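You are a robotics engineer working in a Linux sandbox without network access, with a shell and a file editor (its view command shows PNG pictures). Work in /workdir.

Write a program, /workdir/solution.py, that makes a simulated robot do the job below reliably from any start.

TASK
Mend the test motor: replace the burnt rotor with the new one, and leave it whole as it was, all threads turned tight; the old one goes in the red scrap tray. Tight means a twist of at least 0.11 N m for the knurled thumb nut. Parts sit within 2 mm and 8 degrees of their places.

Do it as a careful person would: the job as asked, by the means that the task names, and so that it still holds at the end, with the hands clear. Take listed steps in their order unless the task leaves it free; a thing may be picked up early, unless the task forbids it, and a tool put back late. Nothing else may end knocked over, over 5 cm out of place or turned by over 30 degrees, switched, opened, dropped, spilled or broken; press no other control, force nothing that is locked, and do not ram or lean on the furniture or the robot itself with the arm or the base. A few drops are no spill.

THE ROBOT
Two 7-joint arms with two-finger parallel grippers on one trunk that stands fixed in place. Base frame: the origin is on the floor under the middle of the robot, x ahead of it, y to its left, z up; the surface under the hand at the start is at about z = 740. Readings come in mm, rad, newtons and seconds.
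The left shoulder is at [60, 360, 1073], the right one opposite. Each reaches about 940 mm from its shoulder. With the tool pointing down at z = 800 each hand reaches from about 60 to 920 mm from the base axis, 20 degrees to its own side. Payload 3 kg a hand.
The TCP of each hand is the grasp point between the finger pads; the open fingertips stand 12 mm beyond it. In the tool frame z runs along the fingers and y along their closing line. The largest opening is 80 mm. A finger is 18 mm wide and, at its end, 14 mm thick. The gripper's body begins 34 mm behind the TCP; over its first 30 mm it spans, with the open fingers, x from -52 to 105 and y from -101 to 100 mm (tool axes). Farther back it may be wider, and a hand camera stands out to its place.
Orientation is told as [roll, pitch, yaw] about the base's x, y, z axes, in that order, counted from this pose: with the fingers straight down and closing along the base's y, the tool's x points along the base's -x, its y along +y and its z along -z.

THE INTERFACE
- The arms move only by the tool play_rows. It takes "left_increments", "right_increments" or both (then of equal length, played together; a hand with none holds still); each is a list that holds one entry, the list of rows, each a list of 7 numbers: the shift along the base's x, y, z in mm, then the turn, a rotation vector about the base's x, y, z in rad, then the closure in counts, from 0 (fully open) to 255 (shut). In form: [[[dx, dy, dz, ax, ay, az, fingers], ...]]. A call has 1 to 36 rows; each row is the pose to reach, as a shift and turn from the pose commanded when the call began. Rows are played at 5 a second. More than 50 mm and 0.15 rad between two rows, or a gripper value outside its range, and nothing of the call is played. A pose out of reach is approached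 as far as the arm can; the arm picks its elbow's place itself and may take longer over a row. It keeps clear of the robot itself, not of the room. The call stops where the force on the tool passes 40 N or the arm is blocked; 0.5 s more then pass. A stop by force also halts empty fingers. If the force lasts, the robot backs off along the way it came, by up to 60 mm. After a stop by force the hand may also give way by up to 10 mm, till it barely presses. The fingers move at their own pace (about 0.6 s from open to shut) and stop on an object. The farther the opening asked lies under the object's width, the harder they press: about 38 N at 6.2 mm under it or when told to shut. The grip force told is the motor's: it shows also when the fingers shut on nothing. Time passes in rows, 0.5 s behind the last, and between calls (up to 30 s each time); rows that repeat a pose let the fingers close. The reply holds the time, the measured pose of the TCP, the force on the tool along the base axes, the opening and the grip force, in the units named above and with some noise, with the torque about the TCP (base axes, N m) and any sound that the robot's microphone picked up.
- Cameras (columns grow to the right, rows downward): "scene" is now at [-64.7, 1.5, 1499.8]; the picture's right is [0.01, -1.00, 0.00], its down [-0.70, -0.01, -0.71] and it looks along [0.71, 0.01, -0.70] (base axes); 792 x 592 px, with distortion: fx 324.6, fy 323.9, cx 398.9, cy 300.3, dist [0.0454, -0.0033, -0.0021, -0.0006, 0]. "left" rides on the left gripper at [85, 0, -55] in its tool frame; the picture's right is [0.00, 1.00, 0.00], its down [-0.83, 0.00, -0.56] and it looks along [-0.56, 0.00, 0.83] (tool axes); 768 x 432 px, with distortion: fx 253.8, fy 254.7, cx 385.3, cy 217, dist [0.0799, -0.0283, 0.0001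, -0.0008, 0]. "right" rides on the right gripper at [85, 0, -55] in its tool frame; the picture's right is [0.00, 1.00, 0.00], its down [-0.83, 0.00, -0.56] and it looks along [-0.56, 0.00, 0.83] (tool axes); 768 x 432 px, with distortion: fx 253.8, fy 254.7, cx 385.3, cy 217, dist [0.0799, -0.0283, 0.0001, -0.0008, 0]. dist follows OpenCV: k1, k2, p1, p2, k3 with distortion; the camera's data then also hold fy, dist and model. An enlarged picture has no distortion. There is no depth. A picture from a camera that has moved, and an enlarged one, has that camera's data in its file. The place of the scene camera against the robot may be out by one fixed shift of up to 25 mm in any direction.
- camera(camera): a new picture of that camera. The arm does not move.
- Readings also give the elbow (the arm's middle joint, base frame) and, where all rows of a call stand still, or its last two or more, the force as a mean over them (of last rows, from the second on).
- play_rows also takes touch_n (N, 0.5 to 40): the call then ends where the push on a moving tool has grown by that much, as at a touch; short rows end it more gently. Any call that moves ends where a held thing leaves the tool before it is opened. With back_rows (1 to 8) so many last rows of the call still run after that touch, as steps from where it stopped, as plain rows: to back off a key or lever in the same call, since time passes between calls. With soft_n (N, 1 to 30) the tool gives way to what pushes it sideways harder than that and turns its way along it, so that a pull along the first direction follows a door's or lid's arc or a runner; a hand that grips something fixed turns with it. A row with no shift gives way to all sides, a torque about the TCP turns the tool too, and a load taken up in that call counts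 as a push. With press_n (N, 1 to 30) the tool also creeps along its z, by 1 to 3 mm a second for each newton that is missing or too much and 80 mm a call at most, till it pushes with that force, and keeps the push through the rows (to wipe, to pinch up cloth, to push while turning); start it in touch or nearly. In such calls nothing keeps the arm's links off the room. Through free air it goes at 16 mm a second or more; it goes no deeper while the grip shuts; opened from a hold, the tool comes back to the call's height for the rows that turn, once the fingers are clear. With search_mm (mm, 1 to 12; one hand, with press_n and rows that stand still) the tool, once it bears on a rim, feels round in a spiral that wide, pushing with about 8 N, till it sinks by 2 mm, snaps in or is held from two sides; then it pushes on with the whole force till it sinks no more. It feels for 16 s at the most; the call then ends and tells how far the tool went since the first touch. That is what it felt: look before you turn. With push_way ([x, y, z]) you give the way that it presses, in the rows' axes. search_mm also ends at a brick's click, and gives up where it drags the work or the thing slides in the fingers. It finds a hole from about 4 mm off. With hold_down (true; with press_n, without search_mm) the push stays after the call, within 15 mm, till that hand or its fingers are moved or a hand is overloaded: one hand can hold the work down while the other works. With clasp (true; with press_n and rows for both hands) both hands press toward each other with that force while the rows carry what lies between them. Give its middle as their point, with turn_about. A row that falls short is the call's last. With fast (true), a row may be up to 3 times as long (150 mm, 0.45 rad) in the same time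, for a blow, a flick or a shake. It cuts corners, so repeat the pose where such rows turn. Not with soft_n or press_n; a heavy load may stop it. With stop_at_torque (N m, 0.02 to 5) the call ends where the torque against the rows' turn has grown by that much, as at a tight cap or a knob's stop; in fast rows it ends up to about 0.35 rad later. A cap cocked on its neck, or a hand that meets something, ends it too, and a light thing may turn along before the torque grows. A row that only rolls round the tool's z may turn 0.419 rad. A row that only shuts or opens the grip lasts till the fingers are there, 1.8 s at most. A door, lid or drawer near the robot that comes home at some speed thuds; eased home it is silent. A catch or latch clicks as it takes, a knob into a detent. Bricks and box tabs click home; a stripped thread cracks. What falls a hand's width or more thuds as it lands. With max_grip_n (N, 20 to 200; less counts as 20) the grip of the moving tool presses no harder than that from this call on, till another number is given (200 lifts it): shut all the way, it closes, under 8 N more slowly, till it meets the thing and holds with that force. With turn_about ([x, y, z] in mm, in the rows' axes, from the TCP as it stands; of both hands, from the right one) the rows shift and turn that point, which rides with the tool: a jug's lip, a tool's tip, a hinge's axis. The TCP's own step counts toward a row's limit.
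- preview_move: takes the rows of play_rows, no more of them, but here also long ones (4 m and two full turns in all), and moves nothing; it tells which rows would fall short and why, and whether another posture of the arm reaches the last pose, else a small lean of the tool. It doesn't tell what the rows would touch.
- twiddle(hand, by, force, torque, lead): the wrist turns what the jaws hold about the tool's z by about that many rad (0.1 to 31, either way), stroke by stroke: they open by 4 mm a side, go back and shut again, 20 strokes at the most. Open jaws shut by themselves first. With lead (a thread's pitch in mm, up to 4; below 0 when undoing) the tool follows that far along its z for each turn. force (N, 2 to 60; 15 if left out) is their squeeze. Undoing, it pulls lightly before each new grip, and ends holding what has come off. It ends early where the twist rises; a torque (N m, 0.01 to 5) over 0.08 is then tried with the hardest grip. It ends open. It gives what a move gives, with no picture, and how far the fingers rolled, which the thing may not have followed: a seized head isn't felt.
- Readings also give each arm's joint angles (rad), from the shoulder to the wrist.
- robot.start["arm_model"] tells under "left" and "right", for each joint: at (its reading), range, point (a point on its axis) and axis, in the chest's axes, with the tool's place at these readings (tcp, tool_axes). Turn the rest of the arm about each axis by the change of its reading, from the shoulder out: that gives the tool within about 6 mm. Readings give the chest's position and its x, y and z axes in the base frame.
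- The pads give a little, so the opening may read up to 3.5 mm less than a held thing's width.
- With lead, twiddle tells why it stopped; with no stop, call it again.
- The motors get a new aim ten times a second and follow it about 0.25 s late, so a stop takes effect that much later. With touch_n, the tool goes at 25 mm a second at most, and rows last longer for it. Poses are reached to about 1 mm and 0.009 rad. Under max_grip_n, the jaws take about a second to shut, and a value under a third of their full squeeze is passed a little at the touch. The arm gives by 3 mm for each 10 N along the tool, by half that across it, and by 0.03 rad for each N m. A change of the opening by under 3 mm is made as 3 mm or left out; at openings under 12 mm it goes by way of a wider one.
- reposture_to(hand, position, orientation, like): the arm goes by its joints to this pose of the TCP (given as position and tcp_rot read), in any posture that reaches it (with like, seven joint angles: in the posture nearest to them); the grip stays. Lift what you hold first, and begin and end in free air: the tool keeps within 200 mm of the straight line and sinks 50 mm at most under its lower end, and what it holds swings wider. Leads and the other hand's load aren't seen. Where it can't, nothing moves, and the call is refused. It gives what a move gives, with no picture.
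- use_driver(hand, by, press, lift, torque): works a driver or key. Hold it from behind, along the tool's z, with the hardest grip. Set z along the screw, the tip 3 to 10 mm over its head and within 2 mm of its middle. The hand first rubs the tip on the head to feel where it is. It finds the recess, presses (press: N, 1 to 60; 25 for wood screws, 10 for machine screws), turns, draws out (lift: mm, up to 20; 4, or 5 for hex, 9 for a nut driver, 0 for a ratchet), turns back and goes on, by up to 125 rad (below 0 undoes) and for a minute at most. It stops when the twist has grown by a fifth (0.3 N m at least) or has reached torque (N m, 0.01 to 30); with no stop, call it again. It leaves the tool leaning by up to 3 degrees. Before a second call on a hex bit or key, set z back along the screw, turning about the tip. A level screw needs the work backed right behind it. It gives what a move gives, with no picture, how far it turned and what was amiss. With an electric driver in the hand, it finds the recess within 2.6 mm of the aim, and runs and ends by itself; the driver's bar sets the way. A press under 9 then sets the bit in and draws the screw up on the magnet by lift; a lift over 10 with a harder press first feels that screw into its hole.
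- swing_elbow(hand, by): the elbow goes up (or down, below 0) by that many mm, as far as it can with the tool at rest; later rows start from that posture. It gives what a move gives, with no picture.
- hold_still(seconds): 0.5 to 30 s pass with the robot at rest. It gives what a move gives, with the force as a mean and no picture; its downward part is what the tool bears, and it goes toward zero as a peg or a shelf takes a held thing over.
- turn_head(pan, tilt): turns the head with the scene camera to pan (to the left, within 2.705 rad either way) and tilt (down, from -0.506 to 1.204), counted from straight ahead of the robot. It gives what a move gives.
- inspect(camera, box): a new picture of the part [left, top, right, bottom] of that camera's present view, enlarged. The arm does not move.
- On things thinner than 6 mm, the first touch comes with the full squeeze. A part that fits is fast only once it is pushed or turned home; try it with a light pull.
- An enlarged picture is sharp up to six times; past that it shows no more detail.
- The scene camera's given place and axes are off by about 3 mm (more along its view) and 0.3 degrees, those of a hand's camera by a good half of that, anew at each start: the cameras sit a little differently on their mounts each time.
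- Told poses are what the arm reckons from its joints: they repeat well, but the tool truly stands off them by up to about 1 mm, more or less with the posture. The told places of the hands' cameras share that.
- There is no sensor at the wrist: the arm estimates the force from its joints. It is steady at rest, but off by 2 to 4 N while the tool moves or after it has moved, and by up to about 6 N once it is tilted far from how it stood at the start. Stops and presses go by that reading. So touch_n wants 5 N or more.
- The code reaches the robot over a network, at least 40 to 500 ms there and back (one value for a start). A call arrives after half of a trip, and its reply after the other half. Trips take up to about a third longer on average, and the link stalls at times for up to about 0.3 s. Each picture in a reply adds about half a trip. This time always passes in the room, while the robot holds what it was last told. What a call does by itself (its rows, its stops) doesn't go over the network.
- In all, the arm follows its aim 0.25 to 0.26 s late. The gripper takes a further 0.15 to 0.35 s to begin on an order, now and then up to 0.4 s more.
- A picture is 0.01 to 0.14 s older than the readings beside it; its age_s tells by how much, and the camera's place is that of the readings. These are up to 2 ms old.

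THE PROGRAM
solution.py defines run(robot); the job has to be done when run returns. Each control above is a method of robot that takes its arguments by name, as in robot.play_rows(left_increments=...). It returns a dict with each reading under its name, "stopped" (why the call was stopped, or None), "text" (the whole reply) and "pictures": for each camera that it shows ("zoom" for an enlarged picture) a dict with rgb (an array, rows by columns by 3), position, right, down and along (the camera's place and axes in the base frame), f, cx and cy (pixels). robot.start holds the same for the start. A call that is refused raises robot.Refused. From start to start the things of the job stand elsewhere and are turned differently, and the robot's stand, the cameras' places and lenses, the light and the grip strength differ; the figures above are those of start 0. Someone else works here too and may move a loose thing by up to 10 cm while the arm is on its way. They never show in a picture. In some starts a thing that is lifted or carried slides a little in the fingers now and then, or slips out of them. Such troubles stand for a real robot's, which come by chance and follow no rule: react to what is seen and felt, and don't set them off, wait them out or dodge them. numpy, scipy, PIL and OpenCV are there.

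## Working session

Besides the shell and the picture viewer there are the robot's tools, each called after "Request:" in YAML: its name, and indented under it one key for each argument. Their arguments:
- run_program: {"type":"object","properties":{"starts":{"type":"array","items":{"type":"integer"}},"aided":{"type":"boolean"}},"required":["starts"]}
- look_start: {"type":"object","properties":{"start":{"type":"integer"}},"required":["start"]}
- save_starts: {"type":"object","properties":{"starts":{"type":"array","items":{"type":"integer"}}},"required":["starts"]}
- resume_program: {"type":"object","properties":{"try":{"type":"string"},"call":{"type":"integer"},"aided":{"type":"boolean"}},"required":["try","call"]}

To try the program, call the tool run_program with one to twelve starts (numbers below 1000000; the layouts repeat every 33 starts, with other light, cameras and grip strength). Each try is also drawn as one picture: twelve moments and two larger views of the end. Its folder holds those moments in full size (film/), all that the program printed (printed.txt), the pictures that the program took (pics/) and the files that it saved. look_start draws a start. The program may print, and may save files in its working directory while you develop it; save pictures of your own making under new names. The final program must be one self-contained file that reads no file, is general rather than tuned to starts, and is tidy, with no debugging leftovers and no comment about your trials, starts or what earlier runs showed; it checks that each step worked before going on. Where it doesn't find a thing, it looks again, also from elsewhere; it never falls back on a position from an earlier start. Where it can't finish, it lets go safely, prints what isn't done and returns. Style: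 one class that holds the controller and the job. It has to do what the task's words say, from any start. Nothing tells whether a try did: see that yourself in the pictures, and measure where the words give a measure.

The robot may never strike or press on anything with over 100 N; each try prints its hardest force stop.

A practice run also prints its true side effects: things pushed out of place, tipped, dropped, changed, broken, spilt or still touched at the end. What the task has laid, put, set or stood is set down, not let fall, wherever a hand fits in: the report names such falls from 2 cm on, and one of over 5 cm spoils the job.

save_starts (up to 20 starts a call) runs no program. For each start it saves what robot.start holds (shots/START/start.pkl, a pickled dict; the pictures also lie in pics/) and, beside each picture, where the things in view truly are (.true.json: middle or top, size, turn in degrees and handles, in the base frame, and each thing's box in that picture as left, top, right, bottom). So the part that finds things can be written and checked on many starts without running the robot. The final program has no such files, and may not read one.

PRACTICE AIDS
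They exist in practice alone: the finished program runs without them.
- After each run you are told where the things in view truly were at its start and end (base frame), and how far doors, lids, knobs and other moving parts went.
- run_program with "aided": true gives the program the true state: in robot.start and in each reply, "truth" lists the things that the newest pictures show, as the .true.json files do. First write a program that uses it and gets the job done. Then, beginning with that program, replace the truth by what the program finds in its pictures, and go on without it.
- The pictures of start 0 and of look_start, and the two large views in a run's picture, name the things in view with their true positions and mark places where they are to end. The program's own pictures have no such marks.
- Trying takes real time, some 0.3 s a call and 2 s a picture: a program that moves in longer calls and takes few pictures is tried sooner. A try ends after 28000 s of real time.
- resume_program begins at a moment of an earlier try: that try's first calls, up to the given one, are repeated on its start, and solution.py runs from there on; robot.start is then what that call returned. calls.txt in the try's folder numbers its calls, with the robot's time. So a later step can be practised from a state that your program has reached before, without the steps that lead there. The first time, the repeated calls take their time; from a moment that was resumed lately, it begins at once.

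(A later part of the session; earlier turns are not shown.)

```bash
cd /workdir/dev; wc -l src/*.py; ls; ps aux | grep -c fake.py; cat /tmp/o1 | tail -20
```

```text
  170 src/a_head.py
  187 src/b_parts.py
  236 src/b_sight.py
  270 src/c_motion.py
  206 src/d_look.py
  508 src/e_handle.py
 1577 total
an1.py
badmap.py
bak
cat.py
dbg.py
dbg_old.py
dropmap.py
e1.py
e10.py
e11.py
e12.py
e2.py
e3.py
e4.py
e5.py
e6.py
e7.py
e8.py
e9.py
ed.py
fake.py
geo.py
kin0.py
kin1.py
land.py
lg.sh
lu.py
lu2.py
lu3.py
lu4.py
lu5.py
lu6.py
lu7.py
merr.py
mk.sh
mkbad.py
mkres.py
off.py
old
qd.py
rep.py
slips.py
sp.py
src
st.py
sw1.py
t1.py
t10.py
t2.py
t3.py
t4.py
t5.py
t6.py
t7.py
t8.py
t9.py
tw.py
viz.py
xlib.py
3
== start 0
The motor is mended.
    0 OK sim 577 cpu 9 pics 39 slips 0 worst (0.2, 'right nut', 527.1)
== start 1
The motor is mended.
    1 OK sim 606 cpu 8 pics 39 slips 0 worst (0.3, 'left nut', 354.7)
```

```bash
cd /workdir/dev; cat src/a_head.py src/b_parts.py
```

```text
"""Mend the test motor: change its burnt rotor for the new one and close it up again.

Lengths are in mm and angles in rad, in the robot's base frame. A pose is a pair (p, R).
Things are found by fitting their shapes to the pictures of the hand cameras. A step that goes
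wrong raises RuntimeError; it is taken up again once all that was lost has been found.
"""
from types import SimpleNamespace

import cv2
import numpy as np
from scipy.spatial.transform import Rotation

HANDS = ("left", "right")
SIDE = {"left": 1, "right": -1}
TABLE = 740.0
UP = np.array([0.0, 0.0, 1.0])
EYE = np.eye(3)
DOWN = np.diag([-1.0, 1.0, -1.0])
FLIP = np.diag([-1.0, -1.0, 1.0])
AHEAD = np.array([750.0, 0.0, TABLE])
REST_POSE = {hand: (np.array([600.0, 440.0 * SIDE[hand], 1080.0]), DOWN) for hand in HANDS}
SURVEY_POSE = {hand: (np.array([585.0, 170.0 * SIDE[hand], 1080.0]), DOWN) for hand in HANDS}


# ---- Geometry

def unit(v):
    v = np.asarray(v, float)
    return v / np.linalg.norm(v, axis=-1, keepdims=True)


def turn(rotvec):
    return Rotation.from_rotvec(rotvec).as_matrix()


def rotvec(R):
    return Rotation.from_matrix(R).as_rotvec()


def wrap(angle):
    return (angle + np.pi) % (2 * np.pi) - np.pi


def level(angle):
    return np.stack([np.cos(angle), np.sin(angle), np.zeros_like(angle)], -1)


def swing(a, b):
    """The rotation vector that takes one direction to another by the shortest way."""
    axis = np.cross(a, b)
    size = np.linalg.norm(axis)
    return axis * np.arctan2(size, a @ b) / max(size, 1e-9)


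def upright(yaw):
    """The tool pointing down."""
    return turn(UP * yaw) @ DOWN


def slanted(azimuth, tilt):
    """The tool coming in from the side of the azimuth, with its camera on that side."""
    return turn(UP * azimuth) @ turn([0, tilt, 0]) @ FLIP @ DOWN


def compose(a, b):
    return a[0] + a[1] @ b[0], a[1] @ b[1]


def stacked(poses):
    """Many poses as one pair of arrays."""
    return tuple(map(np.array, zip(*poses)))


def inverse(pose):
    return -pose[1].T @ pose[0], pose[1].T


def raised(pose, by):
    return pose[0] + UP * by, pose[1]


def backed(pose, by):
    return pose[0] - pose[1][..., 2] * by, pose[1]


def apart(a, b):
    """The distance between two poses and the angle between their z axes."""
    return np.linalg.norm(a[0] - b[0]), np.linalg.norm(swing(a[1][:, 2], b[1][:, 2]))


def lean_and_yaw(R):
    """Splits a tool orientation so that R = turn(lean) @ upright(yaw)."""
    lean = swing(-UP, R[:, 2])
    rest = turn(-lean) @ R @ DOWN
    return lean, np.arctan2(rest[1, 0], rest[0, 0])


def line(start, end, laps=0, step=40.0):
    """Poses from start to end, one row apart; laps adds whole turns of the wrist."""
    (lean0, yaw0), (lean1, yaw1) = lean_and_yaw(start[1]), lean_and_yaw(end[1])
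    shift, lean, yaw = end[0] - start[0], lean1 - lean0, wrap(yaw1 - yaw0) + 2 * np.pi * laps
    count = int(max(np.linalg.norm(shift) / step, (np.linalg.norm(lean) + abs(yaw)) / 0.14)) + 1
    return [(start[0] + shift * f, turn(lean0 + lean * f) @ upright(yaw0 + yaw * f))
            for f in np.arange(1, count + 1) / count]


def boxes(*corners):
    """Boxes from pairs of opposite corners; the rows of one are middle, half sizes and three axes."""
    low, high = np.array(corners, float).transpose(1, 0, 2)
    return np.array([[(a + b) / 2, np.abs(b - a) / 2, *EYE] for a, b in zip(low, high)])


def placed(shape, p, R):
    """The boxes of a shape at one pose or at many."""
    out = np.einsum("...ij,bkj->...bki", R, shape)
    out[..., 0, :] += np.asarray(p)[..., None, :]
    out[..., 1, :] = shape[:, 1]
    return out


def heights(b):
    """The lowest and the highest z of each box."""
    half = (np.abs(b[..., 2:, 2]) * b[..., 1, :]).sum(-1)
    return b[..., 0, 2] - half, b[..., 0, 2] + half


def box_gap(a, b):
    """The widest gap along a separating axis between each box of a and each of b; rough from 20 mm on."""
    axes = b[:, 2:].reshape(-1, 3).T
    reach = (np.abs(a[..., 2:, :] @ axes) * a[..., 1, :, None]).sum(-2) + b[:, 1].ravel()
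    gaps = np.abs(a[..., 0, :] @ axes - (b[:, 2:] @ b[:, 0, :, None]).ravel()) - reach
    gaps = gaps.reshape(*a.shape[:-2], len(b), 3).max(-1)
    close = np.nonzero(gaps < 20)
    a, b = a[close[:-1]], b[close[-1]]
    axes = np.concatenate([a[:, 2:], np.cross(a[:, 2:, None], b[:, None, 2:]).reshape(-1, 9, 3)], 1)
    size = np.linalg.norm(axes, axis=-1)
    reach = sum(np.abs(axes @ box[:, 2:].swapaxes(1, 2)) @ box[:, 1, :, None] for box in (a, b))
    gap = (np.abs(axes @ (b[:, 0] - a[:, 0])[..., None]) - reach)[..., 0]
    gaps[close] = np.maximum(gaps[close], np.where(size > 1e-3, gap / np.maximum(size, 1e-3), -np.inf).max(-1))
    return gaps


def point_gap(p, b):
    """The signed distance from each point to each box."""
    along = p @ b[:, 2:].reshape(-1, 3).T - (b[:, 2:] @ b[:, 0, :, None]).ravel()
    d = np.abs(along).reshape(*p.shape[:-1], len(b), 3) - b[:, 1]
    return np.linalg.norm(np.maximum(d, 0), axis=-1) + np.minimum(d.max(-1), 0)


# ---- The robot's shape

def hand_boxes(opening):
    """The hand with its camera and, after these, the fingers, in the tool frame."""
    return boxes(((-24, -101, -60), (24, 101, -34)), ((-33, -101, -126), (33, 101, -60)),
                 ((-52, -25, -100), (-20, 25, -45)), ((62, -22, -85), (105, 22, -34)), ((20, -10, -105), (80, 10, -50)),
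                 *[((-wide, side * opening / 2, back), (wide, side * (opening / 2 + thick), front)) for side in (-1, 1)
                   for wide, thick, back, front in ((9, 14, -8, 12), (10, 21, -20, -8), (11, 27, -34, -20))])


def headroom_lacking(opening, p, R, floor=TABLE):
    """How much higher each pose of the tool has to be for the hand to clear the table and the fingers a floor."""
    low = heights(placed(hand_boxes(opening), p, R))[0]
    return np.maximum(np.maximum(TABLE + 4 - low[:, :5].min(1), np.maximum(floor, TABLE) + 1.5 - low[:, 5:].min(1)), 0)


# Balls round the right arm: the joint each follows, its place from the wrist with all joints at zero, its radius.
LINKS = np.array([(3, 82, 0, -384, 72), (3, 40, 0, -330, 62), (4, 0, 0, -265, 57), (4, 0, 10, -210, 56),
                  (4, 0, 45, -160, 48), (4, 0, 70, -120, 42), (4, 0, 85, -80, 40), (4, 0, 85, -40, 45),
                  (4, 0, 80, 0, 52), (5, 0, 10, 0, 56), (5, -44, 0, -10, 55), (5, -88, 0, -45, 48),
                  (5, -88, 0, 20, 48), (6, -88, 0, 70, 47), (6, -148, 0, 85, 30), (6, -28, 0, 85, 30)])


# ---- The things

MAT, RED, COPPER, BRASS, PALE, DARK, STEEL, PRINT, ANY = range(9)


def block(colour, low, high, R=EYE):
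    """A convex piece is a colour, a lower and an upper ring of corners, and the box round them."""
    ring = [(low[0], low[1]), (high[0], low[1]), (high[0], high[1]), (low[0], high[1])]
    rings = np.array([[(*corner, z) for corner in ring] for z in (low[2], high[2])], float)
    return moved([(colour, rings, boxes((low, high))[0])], (0, 0, 0), R)


def disc(colour, low, high, radius, upper_radius=None, at=(0, 0)):
    ring = level(np.arange(20) * np.pi / 10)
    rings = np.array([ring * r * 1.008 + (*at, z) for z, r in ((low, radius), (high, upper_radius or radius))])
    return [(colour, rings, boxes((rings.min((0, 1)), rings.max((0, 1))))[0])]


def moved(pieces, p, R=EYE):
    return [(colour, rings @ R.T + p, placed(box[None], p, R)[0]) for colour, rings, box in pieces]


def paired(pieces):
    return pieces + moved(pieces, (0, 0, 0), FLIP)


def solid(pieces):
    """The faces, edges and boxes of a thing that is made of convex pieces."""
    normals, corners, ends, sides, sharp, first = [], [], [], [], [], []
    for _, (low, high), _ in pieces:
        n, start = len(low), len(normals)
        first.append(start)
        floor = unit(np.cross(low[2] - low[0], low[1] - low[0]))
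        normals += [*unit(np.cross(np.roll(low, -1, 0) - low, high - low)), floor, -floor]
        corners += [*low, low[0], high[0]]
        for i in range(n):
            ends += [(low[i - 1], low[i]), (high[i - 1], high[i]), (low[i], high[i])]
            sides += [(start + (i - 1) % n, start + other) for other in (n, n + 1, i)]
            sharp += [True, True, n == 4]
    return SimpleNamespace(normals=np.array(normals), offsets=np.multiply(normals, corners).sum(1), first=first,
                           ends=np.array(ends), sides=np.array(sides), sharp=np.array(sharp),
                           colours=np.array([piece[0] for piece in pieces]),
                           boxes=np.array([piece[2] for piece in pieces]),
                           radius=np.linalg.norm(ends, axis=-1).max())


def rotor(winding):
    return (disc(STEEL, -42, 54.3, 2.3) + disc(PALE, -31.2, -25, 5) + disc(winding, -25, -22.5, 5, 11)
            + disc(winding, -22.5, -16.3, 11, 13.3) + disc(STEEL, -16.3, 16.3, 14)
            + disc(winding, 16.3, 23.3, 13.3, 11.2) + disc(winding, 23.3, 26.2, 11.2, 5) + disc(winding, 26.2, 39.5, 7))


def foot(shape, R):
    """How high a shape's origin stands when it rests on a flat top with these axes."""
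    return -(shape.ends @ R[2]).min()


def grip(p, R, width, cost=0.0, skew=np.zeros(3)):
    """The tool's pose in a part's frame as the fingers come, turned by a skew, and once they have squared the part
    between them. Parts are fitted with the grips that cost less than 1."""
    p, angle = np.array(p, float), np.linalg.norm(skew)
    opening = width / np.cos(angle) + 18 * np.tan(angle) + (9 if angle else 12)
    return SimpleNamespace(pose=(p, turn(skew) @ R), shut=(p, R), width=width, opening=opening,
                           cost=cost + bool(angle) + 3 * angle)


def pinch(point, back, azimuth, tilt, roll, width, cost, skew=np.zeros(3)):
    """A grip that comes at a point from the side of the azimuth, with the TCP so far short of it."""
    R = slanted(azimuth, tilt) @ turn(UP * roll)
    return grip(point - R[:, 2] * back, R, width, cost, skew)


def skews(axes, *angles):
    return [np.zeros(3)] + [EYE[axis] * angle * way for axis in axes for angle in angles for way in (1, -1)]


def usable(name, grips):
    """Those of the grips in which the part is in the way of neither hand nor fingers, the cheapest first."""
    def gap(grip):
        return box_gap(placed(hand_boxes(grip.width + 4), *grip.shut), SHAPES[name].boxes).min()

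    return sorted((grip for grip in grips if gap(grip) > 0.2), key=lambda grip: grip.cost)


# Each thing's frame has z up as it stands in use. The studs lie along the motor's y.
STUD, PITCH, THREAD = 33.0, 0.8, 4.9
TIGHT = 0.11
STROKE = 5.2
# The height of the TCP over a tight nut's middle at which turning fingers pass over the bearing and the shaft.
TURNING = 12.0
LEAD = PITCH * STROKE / (2 * np.pi)
# The angle by which a nut turns from the start of its thread to its seat.
TURNS = 2 * np.pi * THREAD / PITCH
NUTS = ("left nut", "right nut")
BIG_THINGS = ("leaflet", "tray", "holder")
SEATS = {"burnt rotor": (0, 0, 52.3), "new rotor": (0, 0, 52.3), "bridge": (0, 0, 102),
         "left nut": (0, STUD, 108.5), "right nut": (0, -STUD, 108.5)}
LYING = turn([0, -np.pi / 2, 0])
PIECES = {
    "table": block(MAT, (0, -560, -40), (1090, 560, 0)) + block(ANY, (0, -1500, -40), (1800, 1500, -0.1)),
    "leaflet": (block(PRINT, (-3, -210, 0), (0, 210, 306), turn([0, -0.518, 0]))
                + block(PRINT, (-193, -210, 0), (-151, 210, 255))),
    "tray": (block(RED, (-65, -80, 0), (65, 80, 3))
             + paired(block(RED, (60, -80, 0), (65, 80, 40)) + block(RED, (-65, 75, 0), (65, 80, 40))
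                      + block(RED, (60, -86, 35), (71, 86, 40)) + block(RED, (-71, 75, 35), (71, 86, 40)))),
    "holder": block(PALE, (-30, -35, 0), (30, 35, 16)) + disc(DARK, 15, 16.1, 3),
    "base": (block(PALE, (-47.5, -61, 0), (47.5, 61, 8))
             + paired(block(BRASS, (16, -48, 8), (22, 48, 16)) + block(BRASS, (-22, 42, 8), (22, 48, 16)))),
    "motor": (block(PALE, (-14, -41, 8), (14, 41, 16)) + block(STEEL, (-10, -28, 16), (10, 28, 32))
              + disc(DARK, 32, 70, 25) + disc(DARK, 69, 70.1, 16)
              + paired(moved(disc(COPPER, -10.5, 10.5, 3.3), (20.5, 0, 75.5), turn([np.pi / 2, 0, 0]))
                       + disc(STEEL, 16, 99, 2.4, at=(0, STUD)) + disc(PALE, 99, 105.8, 2.5, at=(0, STUD))
                       + disc(PALE, 105.8, 107, 2.5, 1.4, (0, STUD)))),
    "bridge": (block(PALE, (-12, -41, -8), (12, 41, 0)) + disc(COPPER, 0, 3, 8) + disc(STEEL, 2, 3.1, 2.7)
               + paired(block(STEEL, (-8, 17, -32), (8, 25, -8)) + disc(STEEL, -8.1, 0.1, 3.1, at=(0, STUD)))),
    "burnt rotor": rotor(DARK),
    "new rotor": rotor(COPPER),
    **{nut: disc(BRASS, -3.5, 6.5, 9) + disc(BRASS, -6.5, -3.5, 5.5) + disc(ANY, -6.55, 6.55, 2.8)
       for nut in NUTS},
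}
PIECES["whole"] = PIECES["base"] + PIECES["motor"] + [
    piece for name in ("bridge", *NUTS) for piece in moved(PIECES[name], SEATS[name])]
SHAPES = {name: solid(pieces) for name, pieces in PIECES.items()}
# The colour by which each thing is picked out.
KEYS = {"leaflet": PRINT, "tray": RED, "whole": BRASS, "holder": PALE, "bridge": PALE,
        "burnt rotor": DARK, "new rotor": COPPER, **{nut: BRASS for nut in NUTS}}
# Heights over the seat at which each kind of part is clear of the motor, and is about to enter it.
LIFTS = {"nut": (25, 12), "rotor": (115, 62), "bridge": (45, 20)}
# How much higher than meant each kind of part may be gripped.
RISES = {"nut": 9, "rotor": 9, "bridge": 7}
# Turns that leave each kind of part as it is.
SAME = {"nut": turn(np.outer(np.arange(24) * np.pi / 12, UP)), "rotor": turn(np.outer(np.arange(48) * np.pi / 24, UP)),
        "bridge": EYE[None]}
QUARTER, ROLLS = np.pi / 2, (0, np.pi)
GRIPS = {
    "nut": [grip((0, 0, 8.5), DOWN, 18)]
    + [pinch((0, 0, 1.5), 5, 0, tilt, roll, 18, 1) for tilt in np.arange(1, 19) * np.pi / 18 for roll in ROLLS]
    + [pinch((0, 0, 0), 5, 0, QUARTER, roll + QUARTER, 13, 3) for roll in ROLLS],
    "rotor": [grip((2, 0, 44), slanted(0, np.pi / 4), 14)] + usable("new rotor", [
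        pinch((0, 0, z), 0, 0, QUARTER + tilt, roll, width, 1 + abs(z) / 15 + 2 * abs(tilt), skew)
        for z, width in ((0, 28), (10, 28), (-10, 28), (39, 14), (-42, 5), (50, 5)) for roll in ROLLS
        for skew in skews([0], 0.2, 0.4, 0.6) for tilt in (0, 0.25, -0.25, 0.5, -0.5, 0.8, -0.8)]),
    "bridge": usable("bridge", [
        pinch((0, y, -4), 4, QUARTER, tilt, roll, 24, 3 * abs(np.sin(tilt / 2)) + abs(y) / 10, skew)
        for y in (0, 15, -15, 28, -28) for tilt in np.arange(-7, 9) * np.pi / 8 for roll in ROLLS
        for skew in skews([1], 0.3) + skews([2], 0.3, 0.6)[1:]])
    + [pinch((0, 0, -26), 8, side, tilt, roll, 50, 2, skew)
       for side in ROLLS for tilt in np.arange(1.1, 3.2, 0.17) for roll in ROLLS for skew in skews([0, 2], 0.3)]
    + [pinch((0, y, -2.5), 4, side + tilt, QUARTER, roll + QUARTER, width, 3, skew)
       for y, width in ((0, 11), (36, 8), (-36, 8)) for side in ROLLS for tilt in (0, 0.3, -0.3, 0.6, -0.6)
       for roll in ROLLS for skew in skews([0], 0.3, 0.6) + skews([1], 0.3)[1:]],
}
# The ways each kind of part lies on a flat top, each with a grip that takes it on towards the first of them.
RESTS = {"nut": [(EYE, GRIPS["nut"][0]), (LYING, pinch((0, 0, 1.5), 5, 0, 0.7, 0, 18, 1)),
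                 (DOWN, pinch((0, 0, 1.5), 5, 0, 2.27, 0, 18, 1))],
         "rotor": [(LYING, GRIPS["rotor"][0])],
         "bridge": [(EYE, GRIPS["bridge"][0])]
         + [(turn([0, -1.43 * np.cos(side), 0]), pinch((0, 0, -26), 8, side, 1.1, np.pi, 50, 2)) for side in ROLLS]
         + [(DOWN, pinch((0, 0, -26), 8, 0, 2.63, np.pi, 50, 2))]}
# How far each kind of part may lean when it is let go, and still falls into its rest.
LEANS = {"nut": (0, 0.35, -0.35), "rotor": (0, 0.3, 0.5), "bridge": (0, 0.2, -0.2)}
# The tool's orientations for sweeping with a fingertip.
SWEEPING = np.array([turn(UP * yaw) @ turn([sideways, forward, 0]) @ DOWN for sideways in (0, 0.15, -0.15, 0.35, -0.35)
                     for forward in (0, 0.15, -0.15, 0.3, -0.3, 0.5, -0.5, 0.75, -0.75, 1, -1)
                     for yaw in np.arange(24) * np.pi / 12])


def kind(name):
    return name.split()[-1]


def squared(name, pose):
    """A part's pose as seen, less what can't be seen well: a slight lean, and a round part's roll."""
    p, R = pose
    axis = UP * np.sign(R[2, 2]) if abs(R[2, 2]) > 0.99 else R[:, 2]
    if kind(name) == "bridge":
        return p, turn(swing(R[:, 2], axis)) @ R
    x = unit(UP - axis * axis[2] + [1e-6, 0, 0])
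    return p, np.column_stack([x, np.cross(axis, x), axis])


def leaned(name, poses):
    """The poses in which a part may be let go to come to rest in one of the given ones."""
    return [(p + UP * (foot(SHAPES[name], R @ tip) - foot(SHAPES[name], R)), R @ tip)
            for tip in turn(np.outer(LEANS[kind(name)], [0, 1, 0])) for p, R in poses]
```

```bash
cd /workdir/dev; cat src/b_sight.py; ps aux | grep fake.py
```

```text
# ---- Pictures

def optics(picture):
    """The camera's data of a picture, with pixel centres at whole numbers."""
    return SimpleNamespace(place=np.array(picture["position"], float),
                           axes=np.array([picture["right"], picture["down"], picture["along"]], float),
                           focal=np.array([picture["f"], picture.get("fy", picture["f"])]),
                           middle=np.array([picture["cx"], picture["cy"]]) - 0.5,
                           dist=picture.get("dist", (0, 0)), size=np.array(picture["rgb"].shape[1::-1]))


def mounted(view, pose):
    """The same view with its camera at a pose."""
    return SimpleNamespace(**{**vars(view), "place": pose[0], "axes": pose[1].T})


def project(view, points):
    """The pixels of points, and their depths."""
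    seen = (points - view.place) @ view.axes.T
    depth = seen[..., 2]
    flat = seen[..., :2] / np.maximum(depth, 1.0)[..., None]
    square = np.minimum((flat ** 2).sum(-1, keepdims=True), 2.5)
    return flat * (1 + view.dist[0] * square + view.dist[1] * square ** 2) * view.focal + view.middle, depth


def rays(view, pixels):
    """The ways from the camera through pixels, per unit of depth."""
    bent = (pixels - view.middle) / view.focal
    flat = bent
    for _ in range(4):
        square = np.minimum((flat ** 2).sum(-1, keepdims=True), 2.5)
        flat = bent / (1 + view.dist[0] * square + view.dist[1] * square ** 2)
    return flat @ view.axes[:2] + view.axes[2]


def cast(origin, ways, scene):
    """For each ray the depth, the colour and the number of the first (shape, p, R) of the scene that it meets."""
    depth, colour, which = np.full(len(ways), np.inf), np.full(len(ways), ANY), np.full(len(ways), -1)
    for number, (shape, p, R) in enumerate(scene):
        near = np.flatnonzero(np.linalg.norm(np.cross(unit(ways), p - origin), axis=1) < shape.radius)
        normals = shape.normals @ R.T
        slope = ways[near] @ normals.T + 1e-12
        reach = (shape.offsets - normals @ (origin - p)) / slope
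        enter = np.maximum.reduceat(np.where(slope < 0, reach, -np.inf), shape.first, 1)
        leave = np.minimum.reduceat(np.where(slope > 0, reach, np.inf), shape.first, 1)
        enter[(enter > leave) | (enter < 0)] = np.inf
        nearer = enter.min(1) < depth[near]
        near, enter = near[nearer], enter[nearer]
        depth[near], colour[near], which[near] = enter.min(1), shape.colours[enter.argmin(1)], number
    return depth, colour, which


def outline(view, shape, p, R, spacing):
    """Points about so far apart on the shape's edges that face the camera, and the edges' ways."""
    facing = (shape.normals @ (R.T @ (view.place - p)) > shape.offsets)[shape.sides]
    a, b = (shape.ends[(facing[:, 0] != facing[:, 1]) | facing[:, 0] & shape.sharp] @ R.T + p).swapaxes(0, 1)
    ends = np.cumsum(np.linalg.norm(b - a, axis=1))
    along = np.arange(spacing / 2, ends[-1], spacing)
    edge = np.searchsorted(ends, along)
    way = unit(b - a)[edge]
    return b[edge] - way * (ends[edge] - along)[:, None], way


def ramp(value, none, full):
    return np.clip((value - none) / (full - none), 0, 1)


def tones(rgb):
    """Warmth, greenness and brightness; a colour cast shifts each by a constant."""
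    red, green, blue = np.log(rgb + 6.0).transpose(2, 0, 1)
    return np.dstack([red - blue, green - (red + blue) / 2, (red + green + blue) / 3])


def mat_tones(view):
    """The tones of the bench mat, from a view in which it fills most of the bench ahead."""
    ways = rays(view, np.stack(np.meshgrid(*(np.arange(0, n, 4) for n in view.size)), -1))
    on_top = view.place + ways * (TABLE - view.place[2]) / ways[..., 2:]
    return np.median(tones(view.rgb)[::4, ::4][(np.abs(on_top[..., :2] - (850, 0)) < (200, 500)).all(-1)], 0)


def colour_shares(rgb, mat):
    """How well each pixel goes with each colour, from 0 to 1, given the tones of the bench mat."""
    warmth, green, bright = (tones(rgb) - mat).transpose(2, 0, 1)
    thing, strong = ramp(warmth, 0.18, 0.36), ramp(warmth, 0.7, 1.0)
    hue = green / np.maximum(warmth - 0.5, 0.3)
    red, grey = ramp(hue, -0.2, -0.4), thing * (1 - strong)
    glare = ramp(rgb[..., 0], 235, 250) * ramp(rgb[..., 1] - rgb[..., 2], 8, 20)
    return np.dstack([1 - thing, strong * red, strong * (1 - red) * ramp(hue, 0.24, 0.17),
                      np.maximum(ramp(warmth, 0.5, 0.75) * ramp(hue, 0.12, 0.2), glare), grey * ramp(bright, -0.5, -0.1),
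                      grey * ramp(bright, 0.3, -0.1), grey, thing, np.ones_like(grey)]).astype(np.float32)


def inside(view, pixels, depth, margin=0):
    return (depth > 20) & (pixels >= margin).all(-1) & (pixels <= view.size - 1 - margin).all(-1)


def nearest(view, pixels):
    """The row and the column of each point in the picture."""
    column, row = np.moveaxis(np.clip(pixels + 0.5, 0, view.size - 1).astype(int), -1, 0)
    return row, column


def backdrop(view, scene, stride=3):
    """The depth at each pixel if only the scene were there, and how well the picture goes with that."""
    grid = np.stack(np.meshgrid(*(np.arange(n)[1::stride] for n in view.size)), -1)
    depth, colour, which = cast(view.place, rays(view, grid.reshape(-1, 2)), scene + view.own)
    depth[(which < 0) | (which >= len(scene))] = 0
    rows, columns = (np.minimum(np.arange(n) // stride, m - 1) for n, m in zip(view.size[::-1], grid.shape))
    depth, colour = (a.reshape(grid.shape[:2])[rows][:, columns] for a in (depth, colour))
    return depth, np.take_along_axis(view.shares, colour[..., None], 2)[..., 0]


def skin(shape, R, rng, count):
    """Points on what shows of a shape's lowest 120 mm from above and in front, and their colours."""
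    points, colours = [], []
    corners = shape.ends.reshape(-1, 3) @ R.T
    for eye in (level(np.arange(6) * np.pi / 3) * 0.8 + UP) * 2000:
        ways = unit(rng.uniform(corners.min(0), corners.max(0), (3 * count, 3)) - eye)
        depth, colour, which = cast(eye, ways, [(shape, np.zeros(3), R)])
        points.append(eye + ways[which == 0] * depth[which == 0, None])
        colours.append(colour[which == 0])
    points, colours = np.concatenate(points), np.concatenate(colours)
    order = rng.permutation(np.flatnonzero((points[:, 2] < 120) & (points[:, 0] > -100)))[:count]
    return points[order], colours[order]


def search(views, scene, shape, key, rests, allowed, free):
    """Likely poses of a shape, best first. Trials start from the rests (a height and axes, turned about the
    vertical) at pixels of the key colour that the scene doesn't account for; free ones may then rise and tip."""
    rng = np.random.default_rng(0)
    behind = [backdrop(view, scene) for view in views]
    spread = np.array([1, 1, free, free, free, 1]) * np.repeat([shape.radius / 2, 1], 3)

    def evidence(p, R, points, colours):
        world = p[:, None] + points @ R.swapaxes(1, 2)
        weight, total = np.where(colours == key, 2.0, 1.0), 0.0
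        for view, (far, explained) in zip(views, behind):
            pixels, depth = project(view, world)
            at = nearest(view, pixels)
            gain = 1.7 * view.shares[(*at, colours)] - 0.7 - explained[at]
            total = total + (gain * (inside(view, pixels, depth) & (depth < far[at] + 5))) @ weight
        return np.where(allowed(p, R), total / weight.sum() / len(views), -9.0)

    found = []
    for height, rest in rests:
        points, colours = skin(shape, rest, rng, 500 if shape.radius > 200 else 150)
        p, R = np.zeros((0, 3)), np.zeros((0, 3, 3))
        for view, (far, explained) in zip(views, behind):
            seeds = np.argwhere((view.shares[..., key] - explained > 0.5) & (far > 0))[:, ::-1]
            if len(seeds) and key in colours:
                count = 6000 // len(views)
                ways, yaws = rays(view, rng.choice(seeds, count)), turn(rng.uniform(-np.pi, np.pi, (count, 1)) * UP)
                spots = (yaws @ rng.choice(points[colours == key], count)[..., None])[..., 0]
                places = view.place + ways * ((height + spots[:, 2] - view.place[2]) / ways[:, 2])[:, None] - spots
                keep = allowed(places, yaws)
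                p, R = np.concatenate([p, places[keep]]), np.concatenate([R, yaws[keep]])
        marks = evidence(p, R, points, colours)
        for _ in range(3):
            if not len(p) or marks.max() < -0.5:
                break
            at, axes = p[marks.argmax()], R[marks.argmax()]
            marks[(np.linalg.norm(p - at, axis=1) < shape.radius) & (R[:, :, 0] @ axes[:, 0] > 0.7)] = -9
            for size in 0.25 * 0.8 ** np.arange(12):
                steps = np.vstack([np.zeros(6), size * spread * rng.normal(size=(80, 6))])
                near_p, near_R = at + steps[:, :3], turn(steps[:, 3:]) @ axes
                gains = evidence(near_p, near_R, points, colours)
                at, axes = near_p[gains.argmax()], near_R[gains.argmax()]
            found.append((gains.max(), (at, axes @ rest)))
    return [pose for mark, pose in sorted(found, key=lambda entry: -entry[0])[:5] if mark > 0]


def edges(view, scene, shape, p, R, reach):
    """Looks for the shape's edges within reach of their places. For each point it returns how a change of pose
    moves it, how far off the edge is, how clear that edge is, and whether two colours should meet there."""
    scale = max(np.linalg.norm(p - view.place), 50) / view.focal[0]
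    points, ways = outline(view, shape, p, R, max(3 * scale, shape.radius / 80))
    pixels, depth = project(view, points)
    scene = scene + view.own + [(shape, p, R)]
    keep = np.flatnonzero(inside(view, pixels, depth, 4))
    keep = keep[cast(view.place, (points[keep] - view.place) / depth[keep, None], scene)[0] > depth[keep] - 0.3]
    if not len(keep):
        return np.zeros((0, 6)), *np.zeros((3, 0))
    points, ways, pixels = points[keep], ways[keep], pixels[keep]
    across = unit((project(view, points + 0.1 * ways)[0] - pixels + 1e-9) @ [[0, 1], [-1, 0]])
    slope = np.stack([((project(view, points + 0.1 * axis)[0] - pixels) * across).sum(1) * 10 for axis in EYE], 1)
    pitch = 1 / np.linalg.norm(slope, axis=1)
    colours = [cast(view.place, rays(view, pixels + side * across), scene)[1] for side in (-1.5, 1.5)]
    steps = np.arange(-int(reach / scale) - 5, int(reach / scale) + 6)
    lines = pixels[:, None] + steps[:, None] * across[:, None]
    rgb = cv2.remap(view.rgb, lines.astype(np.float32), None, cv2.INTER_LINEAR, borderMode=cv2.BORDER_REPLICATE)
    first, second = (view.shares[(*nearest(view, lines), colour[:, None])] for colour in colours)
    contrast = np.linalg.norm(rgb[:, 2:] - rgb[:, :-2], axis=-1)[:, 1:-1] / np.sqrt(rgb.sum(-1) + 30)[:, 2:-2]
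    index = np.arange(len(points))
    agrees = first[:, :-4] * second[:, 4:]
    best = (np.sqrt(contrast) * (agrees + 0.15) * np.exp(-(steps[2:-2] / steps[-1]) ** 2))[:, 1:-1].argmax(1) + 1
    for _ in range(2):
        best = np.clip(best + contrast[index[:, None], best[:, None] + [-1, 0, 1]].argmax(1) - 1, 1, len(steps) - 6)
    before, peak, after = contrast[index[:, None], best[:, None] + [-1, 0, 1]].T
    off = steps[best + 2] + np.clip((after - before) / np.maximum(4 * peak - 2 * before - 2 * after, 1e-6), -1, 1)
    clear = ramp(peak, 0.15, 0.8) * (peak >= np.maximum(before, after)) * (0.8 * agrees[index, best] + 0.2)
    return (np.c_[slope, np.cross(points - p, slope)] * pitch[:, None], off * pitch, clear,
            (colours[0] != colours[1]).astype(float))


def fit(views, scene, shape, pose, spread, reach=4.0, axes=EYE):
    """Fits a shape to the edges in the views; spread is the doubt in the pose's shift and turn, by these axes.
    Returns the pose and the share of its outline that was found."""
    p, R = pose
    axes = np.kron(np.eye(2), axes)
    trust = axes / np.square(spread) @ axes.T
    pixel = min(np.linalg.norm(p - view.place) / view.focal[0] for view in views)
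    for reach in reach * np.array([1, 0.6, 0.3, 0.15]):
        effect, off, clear, border = map(np.concatenate, zip(*(edges(view, scene, shape, p, R, reach) for view in views)))
        weight = clear * (0.4 + 0.6 * border) * 30 / max(len(off), 150) / max(pixel, 0.2) ** 2
        step, strayed = np.zeros(6), np.r_[p - pose[0], rotvec(R @ pose[1].T)]
        for width in max(reach, 2 * pixel) * np.array([1, 0.7, 0.5, 0.4]):
            rows = effect.T * weight / (1 + ((off - effect @ step) / width) ** 2) ** 2
            step = np.linalg.solve(rows @ effect + trust, rows @ off - trust @ strayed)
        p, R = p + step[:3], turn(step[3:]) @ R
    found = clear * (np.abs(off - effect @ step) < 0.5 + 1.5 * pixel)
    share = 0.5 + 0.5 * border
    return (p, R), found @ share / max(share.sum(), 15)


def pad_shape(opening):
    """The sides of the pads and their backing that face the hand's camera."""
    return solid([piece for side in (-1, 1) for colour, inner, outer in ((DARK, 0, 9.4), (PALE, 9.4, 14.2))
                  for low, high in [sorted((side * (opening / 2 + inner), side * (opening / 2 + outer)))]
                  for piece in block(colour, (8.9, low, -6), (9, high, 8.9))])


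def finger_shape(opening):
    return solid(paired(block(DARK, (-9, opening / 2, -6), (9, opening / 2 + 14.5, 10))
                        + block(PALE, (-11, opening / 2, -60), (11, 75, -6))))
agent     9129  0.0  0.0   7696  3216 ?        S    02:04   0:00 timeout 500 python fake.py -s 0.15 -r 3 0 1 2 3 4 5 6 7
agent     9189  0.0  0.0   4320  2652 ?        S    02:07   0:00 grep fake.py
```

```bash
cd /workdir/dev; cat src/c_motion.py
```

```text
class MotorRepair:
    def __init__(self, robot):
        self.robot = robot
        self.state = robot.start
        self.arms = {hand: self.arm_model(hand) for hand in HANDS}
        self.cameras = {hand: self.camera_model(hand) for hand in HANDS}
        self.aim = {hand: self.pose(hand) for hand in HANDS}
        self.free_moves = {hand: 1 for hand in HANDS}
        self.opening = {hand: 50.0 for hand in HANDS}
        self.held = {hand: None for hand in HANDS}
        self.working = HANDS[0]
        self.things = {"table": (UP * TABLE, EYE)}
        self.missing = {name: (AHEAD, EYE) for name in ("leaflet", "tray", "whole", "holder", "new rotor")}
        self.turned = {nut: TURNS for nut in NUTS}
        self.laid = set()
        self.failed = []

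    # ---- The arms' model

    def arm_model(self, hand):
        told = self.robot.start["arm_model"][hand]
        chest, axes = np.array(self.state["chest position"]), np.array(self.state["chest axes"])
        arm = {"at": np.array(told["at"]), "range": np.array(told["range"]),
               "point": told["point"] @ axes + chest, "axis": unit(told["axis"] @ axes),
               "tcp": told["tcp"] @ axes + chest, "tool": (told["tool_axes"] @ axes).T}
        arm["middle"] = arm["range"][6].mean()
        R, t = self.chain(arm, np.zeros(7))
        balls = R[5] @ arm["point"][5] + t[5] + LINKS[:, 1:4] * [1, -SIDE[hand], 1]
        arm["balls"] = np.einsum("kji,kj->ki", R[LINKS[:, 0]], balls - t[LINKS[:, 0]])
        return arm

    @staticmethod
    def chain(arm, q):
        """How each link has turned and shifted from the model's posture at the joint angles q."""
        steps = turn((arm["axis"] * (q - arm["at"])[..., None]).reshape(-1, 3)).reshape(*q.shape, 3, 3)
        R, t = [EYE], [np.zeros(3)]
        for i in range(7):
            R.append(R[-1] @ steps[..., i, :, :])
            t.append(t[-1] + (R[-2] - R[-1]) @ arm["point"][i])
        return np.stack(R[1:], -3), np.stack(t[1:], -2)

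    def balls(self, hand, q):
        R, t = self.chain(self.arms[hand], q)
        link = LINKS[:, 0]
        return np.einsum("...kij,kj->...ki", R[..., link, :, :], self.arms[hand]["balls"]) + t[..., link, :]

    def miss(self, hand, q, p, R):
        """The way from the tool to the pose (in m and rad) and what each joint does to the tool."""
        arm = self.arms[hand]
        turns, shifts = self.chain(arm, q)
        last = turns[..., 6, :, :]
        tcp = last @ arm["tcp"] + shifts[..., 6, :]
        axes = np.einsum("...kij,kj->...ki", turns, arm["axis"])
        points = np.einsum("...kij,kj->...ki", turns, arm["point"]) + shifts
        error = np.concatenate([(p - tcp) / 1000, rotvec(R @ (last @ arm["tool"]).swapaxes(-1, -2))], -1)
        return error, np.concatenate([np.cross(axes, tcp[..., None, :] - points) / 1000, axes], -1)

    @staticmethod
    def joint_step(error, effect):
        step = (effect @ np.linalg.solve(effect.swapaxes(-1, -2) @ effect + 1e-5 * np.eye(6), error[..., None]))[..., 0]
        return step * 0.3 / np.maximum(np.abs(step).max(-1, keepdims=True), 0.3)

    def joint_room(self, hand, q):
        """How far the posture is from a joint's end, a stretched elbow and a straight wrist."""
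        low, high = self.arms[hand]["range"].T
        return np.minimum(np.minimum(q - low, high - q).min(-1), np.minimum(q[..., 3] - 0.55, q[..., 5] - 0.25))

    def postures(self, hand, p, R):
        """Joint angles with the elbow up for many poses, and their joint room (below 0: out of reach)."""
        arm = self.arms[hand]
        q = np.tile([0, 0.6, 0, 1.5, 0, 1.0, 0], (len(p), 1))
        out = p - arm["point"][0]
        q[:, 0] = np.arctan2(out[:, 1], out[:, 0]) * arm["axis"][0, 2]
        error, effect = self.miss(hand, q, p, R)
        q[:, 6] = (error[:, 3:] * effect[:, 6, 3:]).sum(1)
        for _ in range(25):
            error, effect = self.miss(hand, q, p, R)
            effect[:, 2] = 0
            q += self.joint_step(error, effect)
            q[:, 3] = np.maximum(q[:, 3], 0.55)
        q[:, 6] = arm["middle"] + wrap(q[:, 6] - arm["middle"])
        return q, np.where(np.abs(error).max(1) < 5e-4, self.joint_room(hand, q), -1.0)

    def trace(self, hand, q, poses):
        """The joint angles that the robot will take along the poses, or None where it can't follow."""
        path = []
        for p, R in poses:
            for _ in range(3):
                error, effect = self.miss(hand, q, p, R)
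                q = q + self.joint_step(error, effect)
            if np.abs(error).max() > 2e-3 or self.joint_room(hand, q) < -0.02:
                return None
            path.append(q)

    # ---- Clearance

    def scene(self, *skip):
        return [(SHAPES[name], *pose) for name, pose in self.things.items() if name not in skip]

    def obstacles(self, *skip):
        return np.concatenate([placed(shape.boxes, p, R) for shape, p, R in self.scene(*skip)])

    def arm_boxes(self, hand):
        balls = list(zip(self.balls(hand, self.joints(hand)), LINKS[:, 4]))[2::2]
        return np.concatenate([placed(hand_boxes(80), *self.pose(hand)),
                               boxes(*[(middle - radius, middle + radius) for middle, radius in balls])])

    def arm_gap(self, hand, q, around):
        """The arm's least gap in each posture; it counts a third, as the arm's shape is less sure."""
        return (point_gap(self.balls(hand, q), around).min(-1) - LINKS[:, 4]).min(-1) / 3

    @staticmethod
    def tool_gap(shape, p, R, around, bonus=0.0):
        """The least gap of boxes that ride with the tool at each pose; one to what lies wholly beneath gets the bonus."""
        near = around[point_gap(p, around).min(0) < 200]
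        if not len(near):
            return np.full(len(p), 99.0)
        shape = placed(shape, p, R)
        beneath = heights(near)[1] < heights(shape)[0][..., None] - 1
        return (box_gap(shape, near) + bonus * beneath).min((1, 2))

    def rate(self, hand, poses, opening, *skip, least=0.0):
        """A mark for each of the tool's poses, about the clearance in mm, and the wrist's angle there."""
        p, R = poses
        marks, wrists, around = np.full(len(p), -99.0), np.zeros(len(p)), self.obstacles(*skip)
        for i in range(0, len(p), 200):
            gaps = self.tool_gap(hand_boxes(opening), p[i:i + 200], R[i:i + 200], around, 10.0)
            ok = np.flatnonzero(gaps > least)
            if len(ok):
                q, room = self.postures(hand, p[i + ok], R[i + ok])
                reach = np.minimum(self.arm_gap(hand, q, around), 50 * room)
                marks[i + ok], wrists[i + ok] = np.where(reach > 1, np.minimum(gaps[ok], reach), -99), q[:, 6]
        return marks, wrists

    def rate_with_ways(self, hand, poses, opening, *skip, least=0.0):
        """Like rate, but for the ways to each pose as well, along the tool and from above."""
        marks, wrists = self.rate(hand, poses, opening, *skip, least=least)
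        ok = np.flatnonzero(marks > least)
        tools = poses[0][ok], poses[1][ok]
        ways = [np.concatenate(parts) for parts in zip(backed(tools, 25), backed(tools, 50), raised(tools, 40))]
        marks[ok] = np.minimum(marks[ok], self.rate(hand, ways, opening, *skip, least=least)[0].reshape(3, -1).min(0))
        return marks, wrists

    # ---- Moving

    def call(self, control, **arguments):
        self.state = getattr(self.robot, control)(**arguments)
        return self.state["stopped"]

    def pose(self, hand):
        return (np.array(self.state[hand + "_position"], float),
                Rotation.from_euler("xyz", self.state[hand + "_tcp_rot"]).as_matrix() @ DOWN)

    def joints(self, hand):
        return np.array(self.state[hand + "_joint angles"], float)

    def width(self, hand):
        return self.state[hand + "_gripper_width"]

    def row(self, hand, shift=(0, 0, 0), spin=(0, 0, 0)):
        return [*map(float, shift), *map(float, spin), float(np.clip((80 - self.opening[hand]) * 255 / 80, 0, 255))]

    def reset_aim(self, hand):
        self.aim[hand], self.free_moves[hand] = self.pose(hand), 1

    def rows(self, hand, rows, **options):
        """Plays rows and keeps track of the pose commanded, which the measured one scatters round."""
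        p, R = self.aim[hand]
        p, R = p + rows[-1][:3], turn(rows[-1][3:6]) @ R
        stopped = self.call("play_rows", **{hand + "_increments": [rows]}, **options)
        at, axes = self.pose(hand)
        if stopped or "press_n" in options or np.linalg.norm(at - p) > 2:
            self.reset_aim(hand)
        else:
            share = max(1 / self.free_moves[hand], 0.2)
            self.aim[hand] = p + share * (at - p), turn(share * rotvec(axes @ R.T)) @ R
            self.free_moves[hand] += 1
        load = self.held[hand]
        if load and (self.width(hand) < load.width / 2 or "left the tool" in (stopped or "")):
            self.held[hand] = None
            self.lose(load.name, compose((at, axes), inverse(load.pose)), "has slipped from the fingers")
        return stopped

    def play(self, hand, poses, **options):
        """Goes through the poses. A stop is a fault, unless a touch was reckoned with."""
        for i in range(0, len(poses), 21):
            at, axes = self.aim[hand]
            stopped = self.rows(hand, [self.row(hand, p - at, rotvec(R @ axes.T)) for p, R in poses[i:i + 21]], **options)
            if stopped and "touch_n" in options:
                return
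            if stopped:
                self.missing.update({name: self.things[name] for name in BIG_THINGS if name in self.things})
                raise RuntimeError("the %s arm was stopped: %s" % (hand, stopped))

    def move(self, hand, pose, step=40.0, **options):
        self.play(hand, line(self.aim[hand], pose, step=step), **options)

    def feel(self, hand, pose, step=3.0):
        """Goes slowly to a pose, but no farther than a touch; returns the distance left."""
        self.move(hand, pose, step, touch_n=10)
        return apart(self.pose(hand), pose)[0]

    def jaws(self, hand, opening):
        self.opening[hand] = opening
        self.rows(hand, [self.row(hand)])

    def route(self, hand, goal):
        """The lowest way to the pose that is clear of everything, or None."""
        start, q, load = self.aim[hand], self.joints(hand), self.held[hand]
        shape, step = hand_boxes(max(self.opening[hand], self.width(hand))), 25.0 if load else 40.0
        if load:
            shape = np.concatenate([shape, placed(SHAPES[load.name].boxes, *inverse(load.pose))])
        around = np.concatenate([self.obstacles(), self.arm_boxes(HANDS[hand == "left"])])
        best, best_gap = None, 0.0
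        lowest = max(start[0][2], goal[0][2])
        above = [TABLE + height for height in (70, 110, 145, 190, 240, 330, 400) if TABLE + height > lowest + 10]
        for height in [None, lowest] + above:
            for laps in (0, 1, -1):
                if height is None:
                    poses = line(start, goal, laps, step)
                else:
                    up, over = ((np.append(p[:2], height), R) for p, R in (start, goal))
                    poses = line(start, up, 0, step) + line(up, over, laps, step) + line(over, goal, 0, step)
                path = self.trace(hand, q, poses)
                if path is None:
                    continue
                gaps = np.minimum(self.arm_gap(hand, np.vstack([q, path]), around),
                                  self.tool_gap(shape, *stacked([start] + poses), around))
                clear = gaps[1:].min() >= min(gaps[0] - 0.5, max(gaps[-1] - 0.5, -4), 0)
                gap = clear * (gaps.min() - min(gaps[0], gaps[-1], 15.0) + 15.0)
                if gap >= 14:
                    return poses
                if gap > best_gap:
                    best, best_gap = poses, gap
                break
        return best

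    def untangle(self, hand):
        """Takes an arm up and then, by its joints, to the rest pose with the elbow up."""
        p, R = REST_POSE[hand]
        self.move(hand, raised(self.aim[hand], max(p[2] - self.aim[hand][0][2], 0)))
        if self.aim[hand][0][2] > p[2] - 20:
            like = self.postures(hand, p[None], R[None])[0][0]
            self.call("reposture_to", hand=hand, position=p.tolist(), orientation=[0, 0, 0], like=like.tolist())
            self.reset_aim(hand)

    def travel(self, hand, *goals):
        """Goes through free air to the first of the poses that it finds a way to, and returns its number."""
        for attempt in range(3):
            if abs(self.joints(hand)[2]) > 0.35:
                self.call("swing_elbow", hand=hand, by=300)
            for number, goal in enumerate(goals[:6]):
                poses = self.route(hand, goal)
                if poses:
                    self.play(hand, poses)
                    return number
            if attempt == 0:
                self.play(hand, self.route(hand, REST_POSE[hand]) or line(self.aim[hand], raised(self.aim[hand], 40)))
            elif attempt == 1:
                self.untangle(hand)
        raise RuntimeError("the %s arm finds no clear way" % hand)

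    def take_turn(self, hand):
        """Gets the other arm out of the way."""
        other, self.working = HANDS[hand == "left"], hand
        if apart(self.aim[other], REST_POSE[other])[0] > 20:
            self.travel(other, REST_POSE[other])
```

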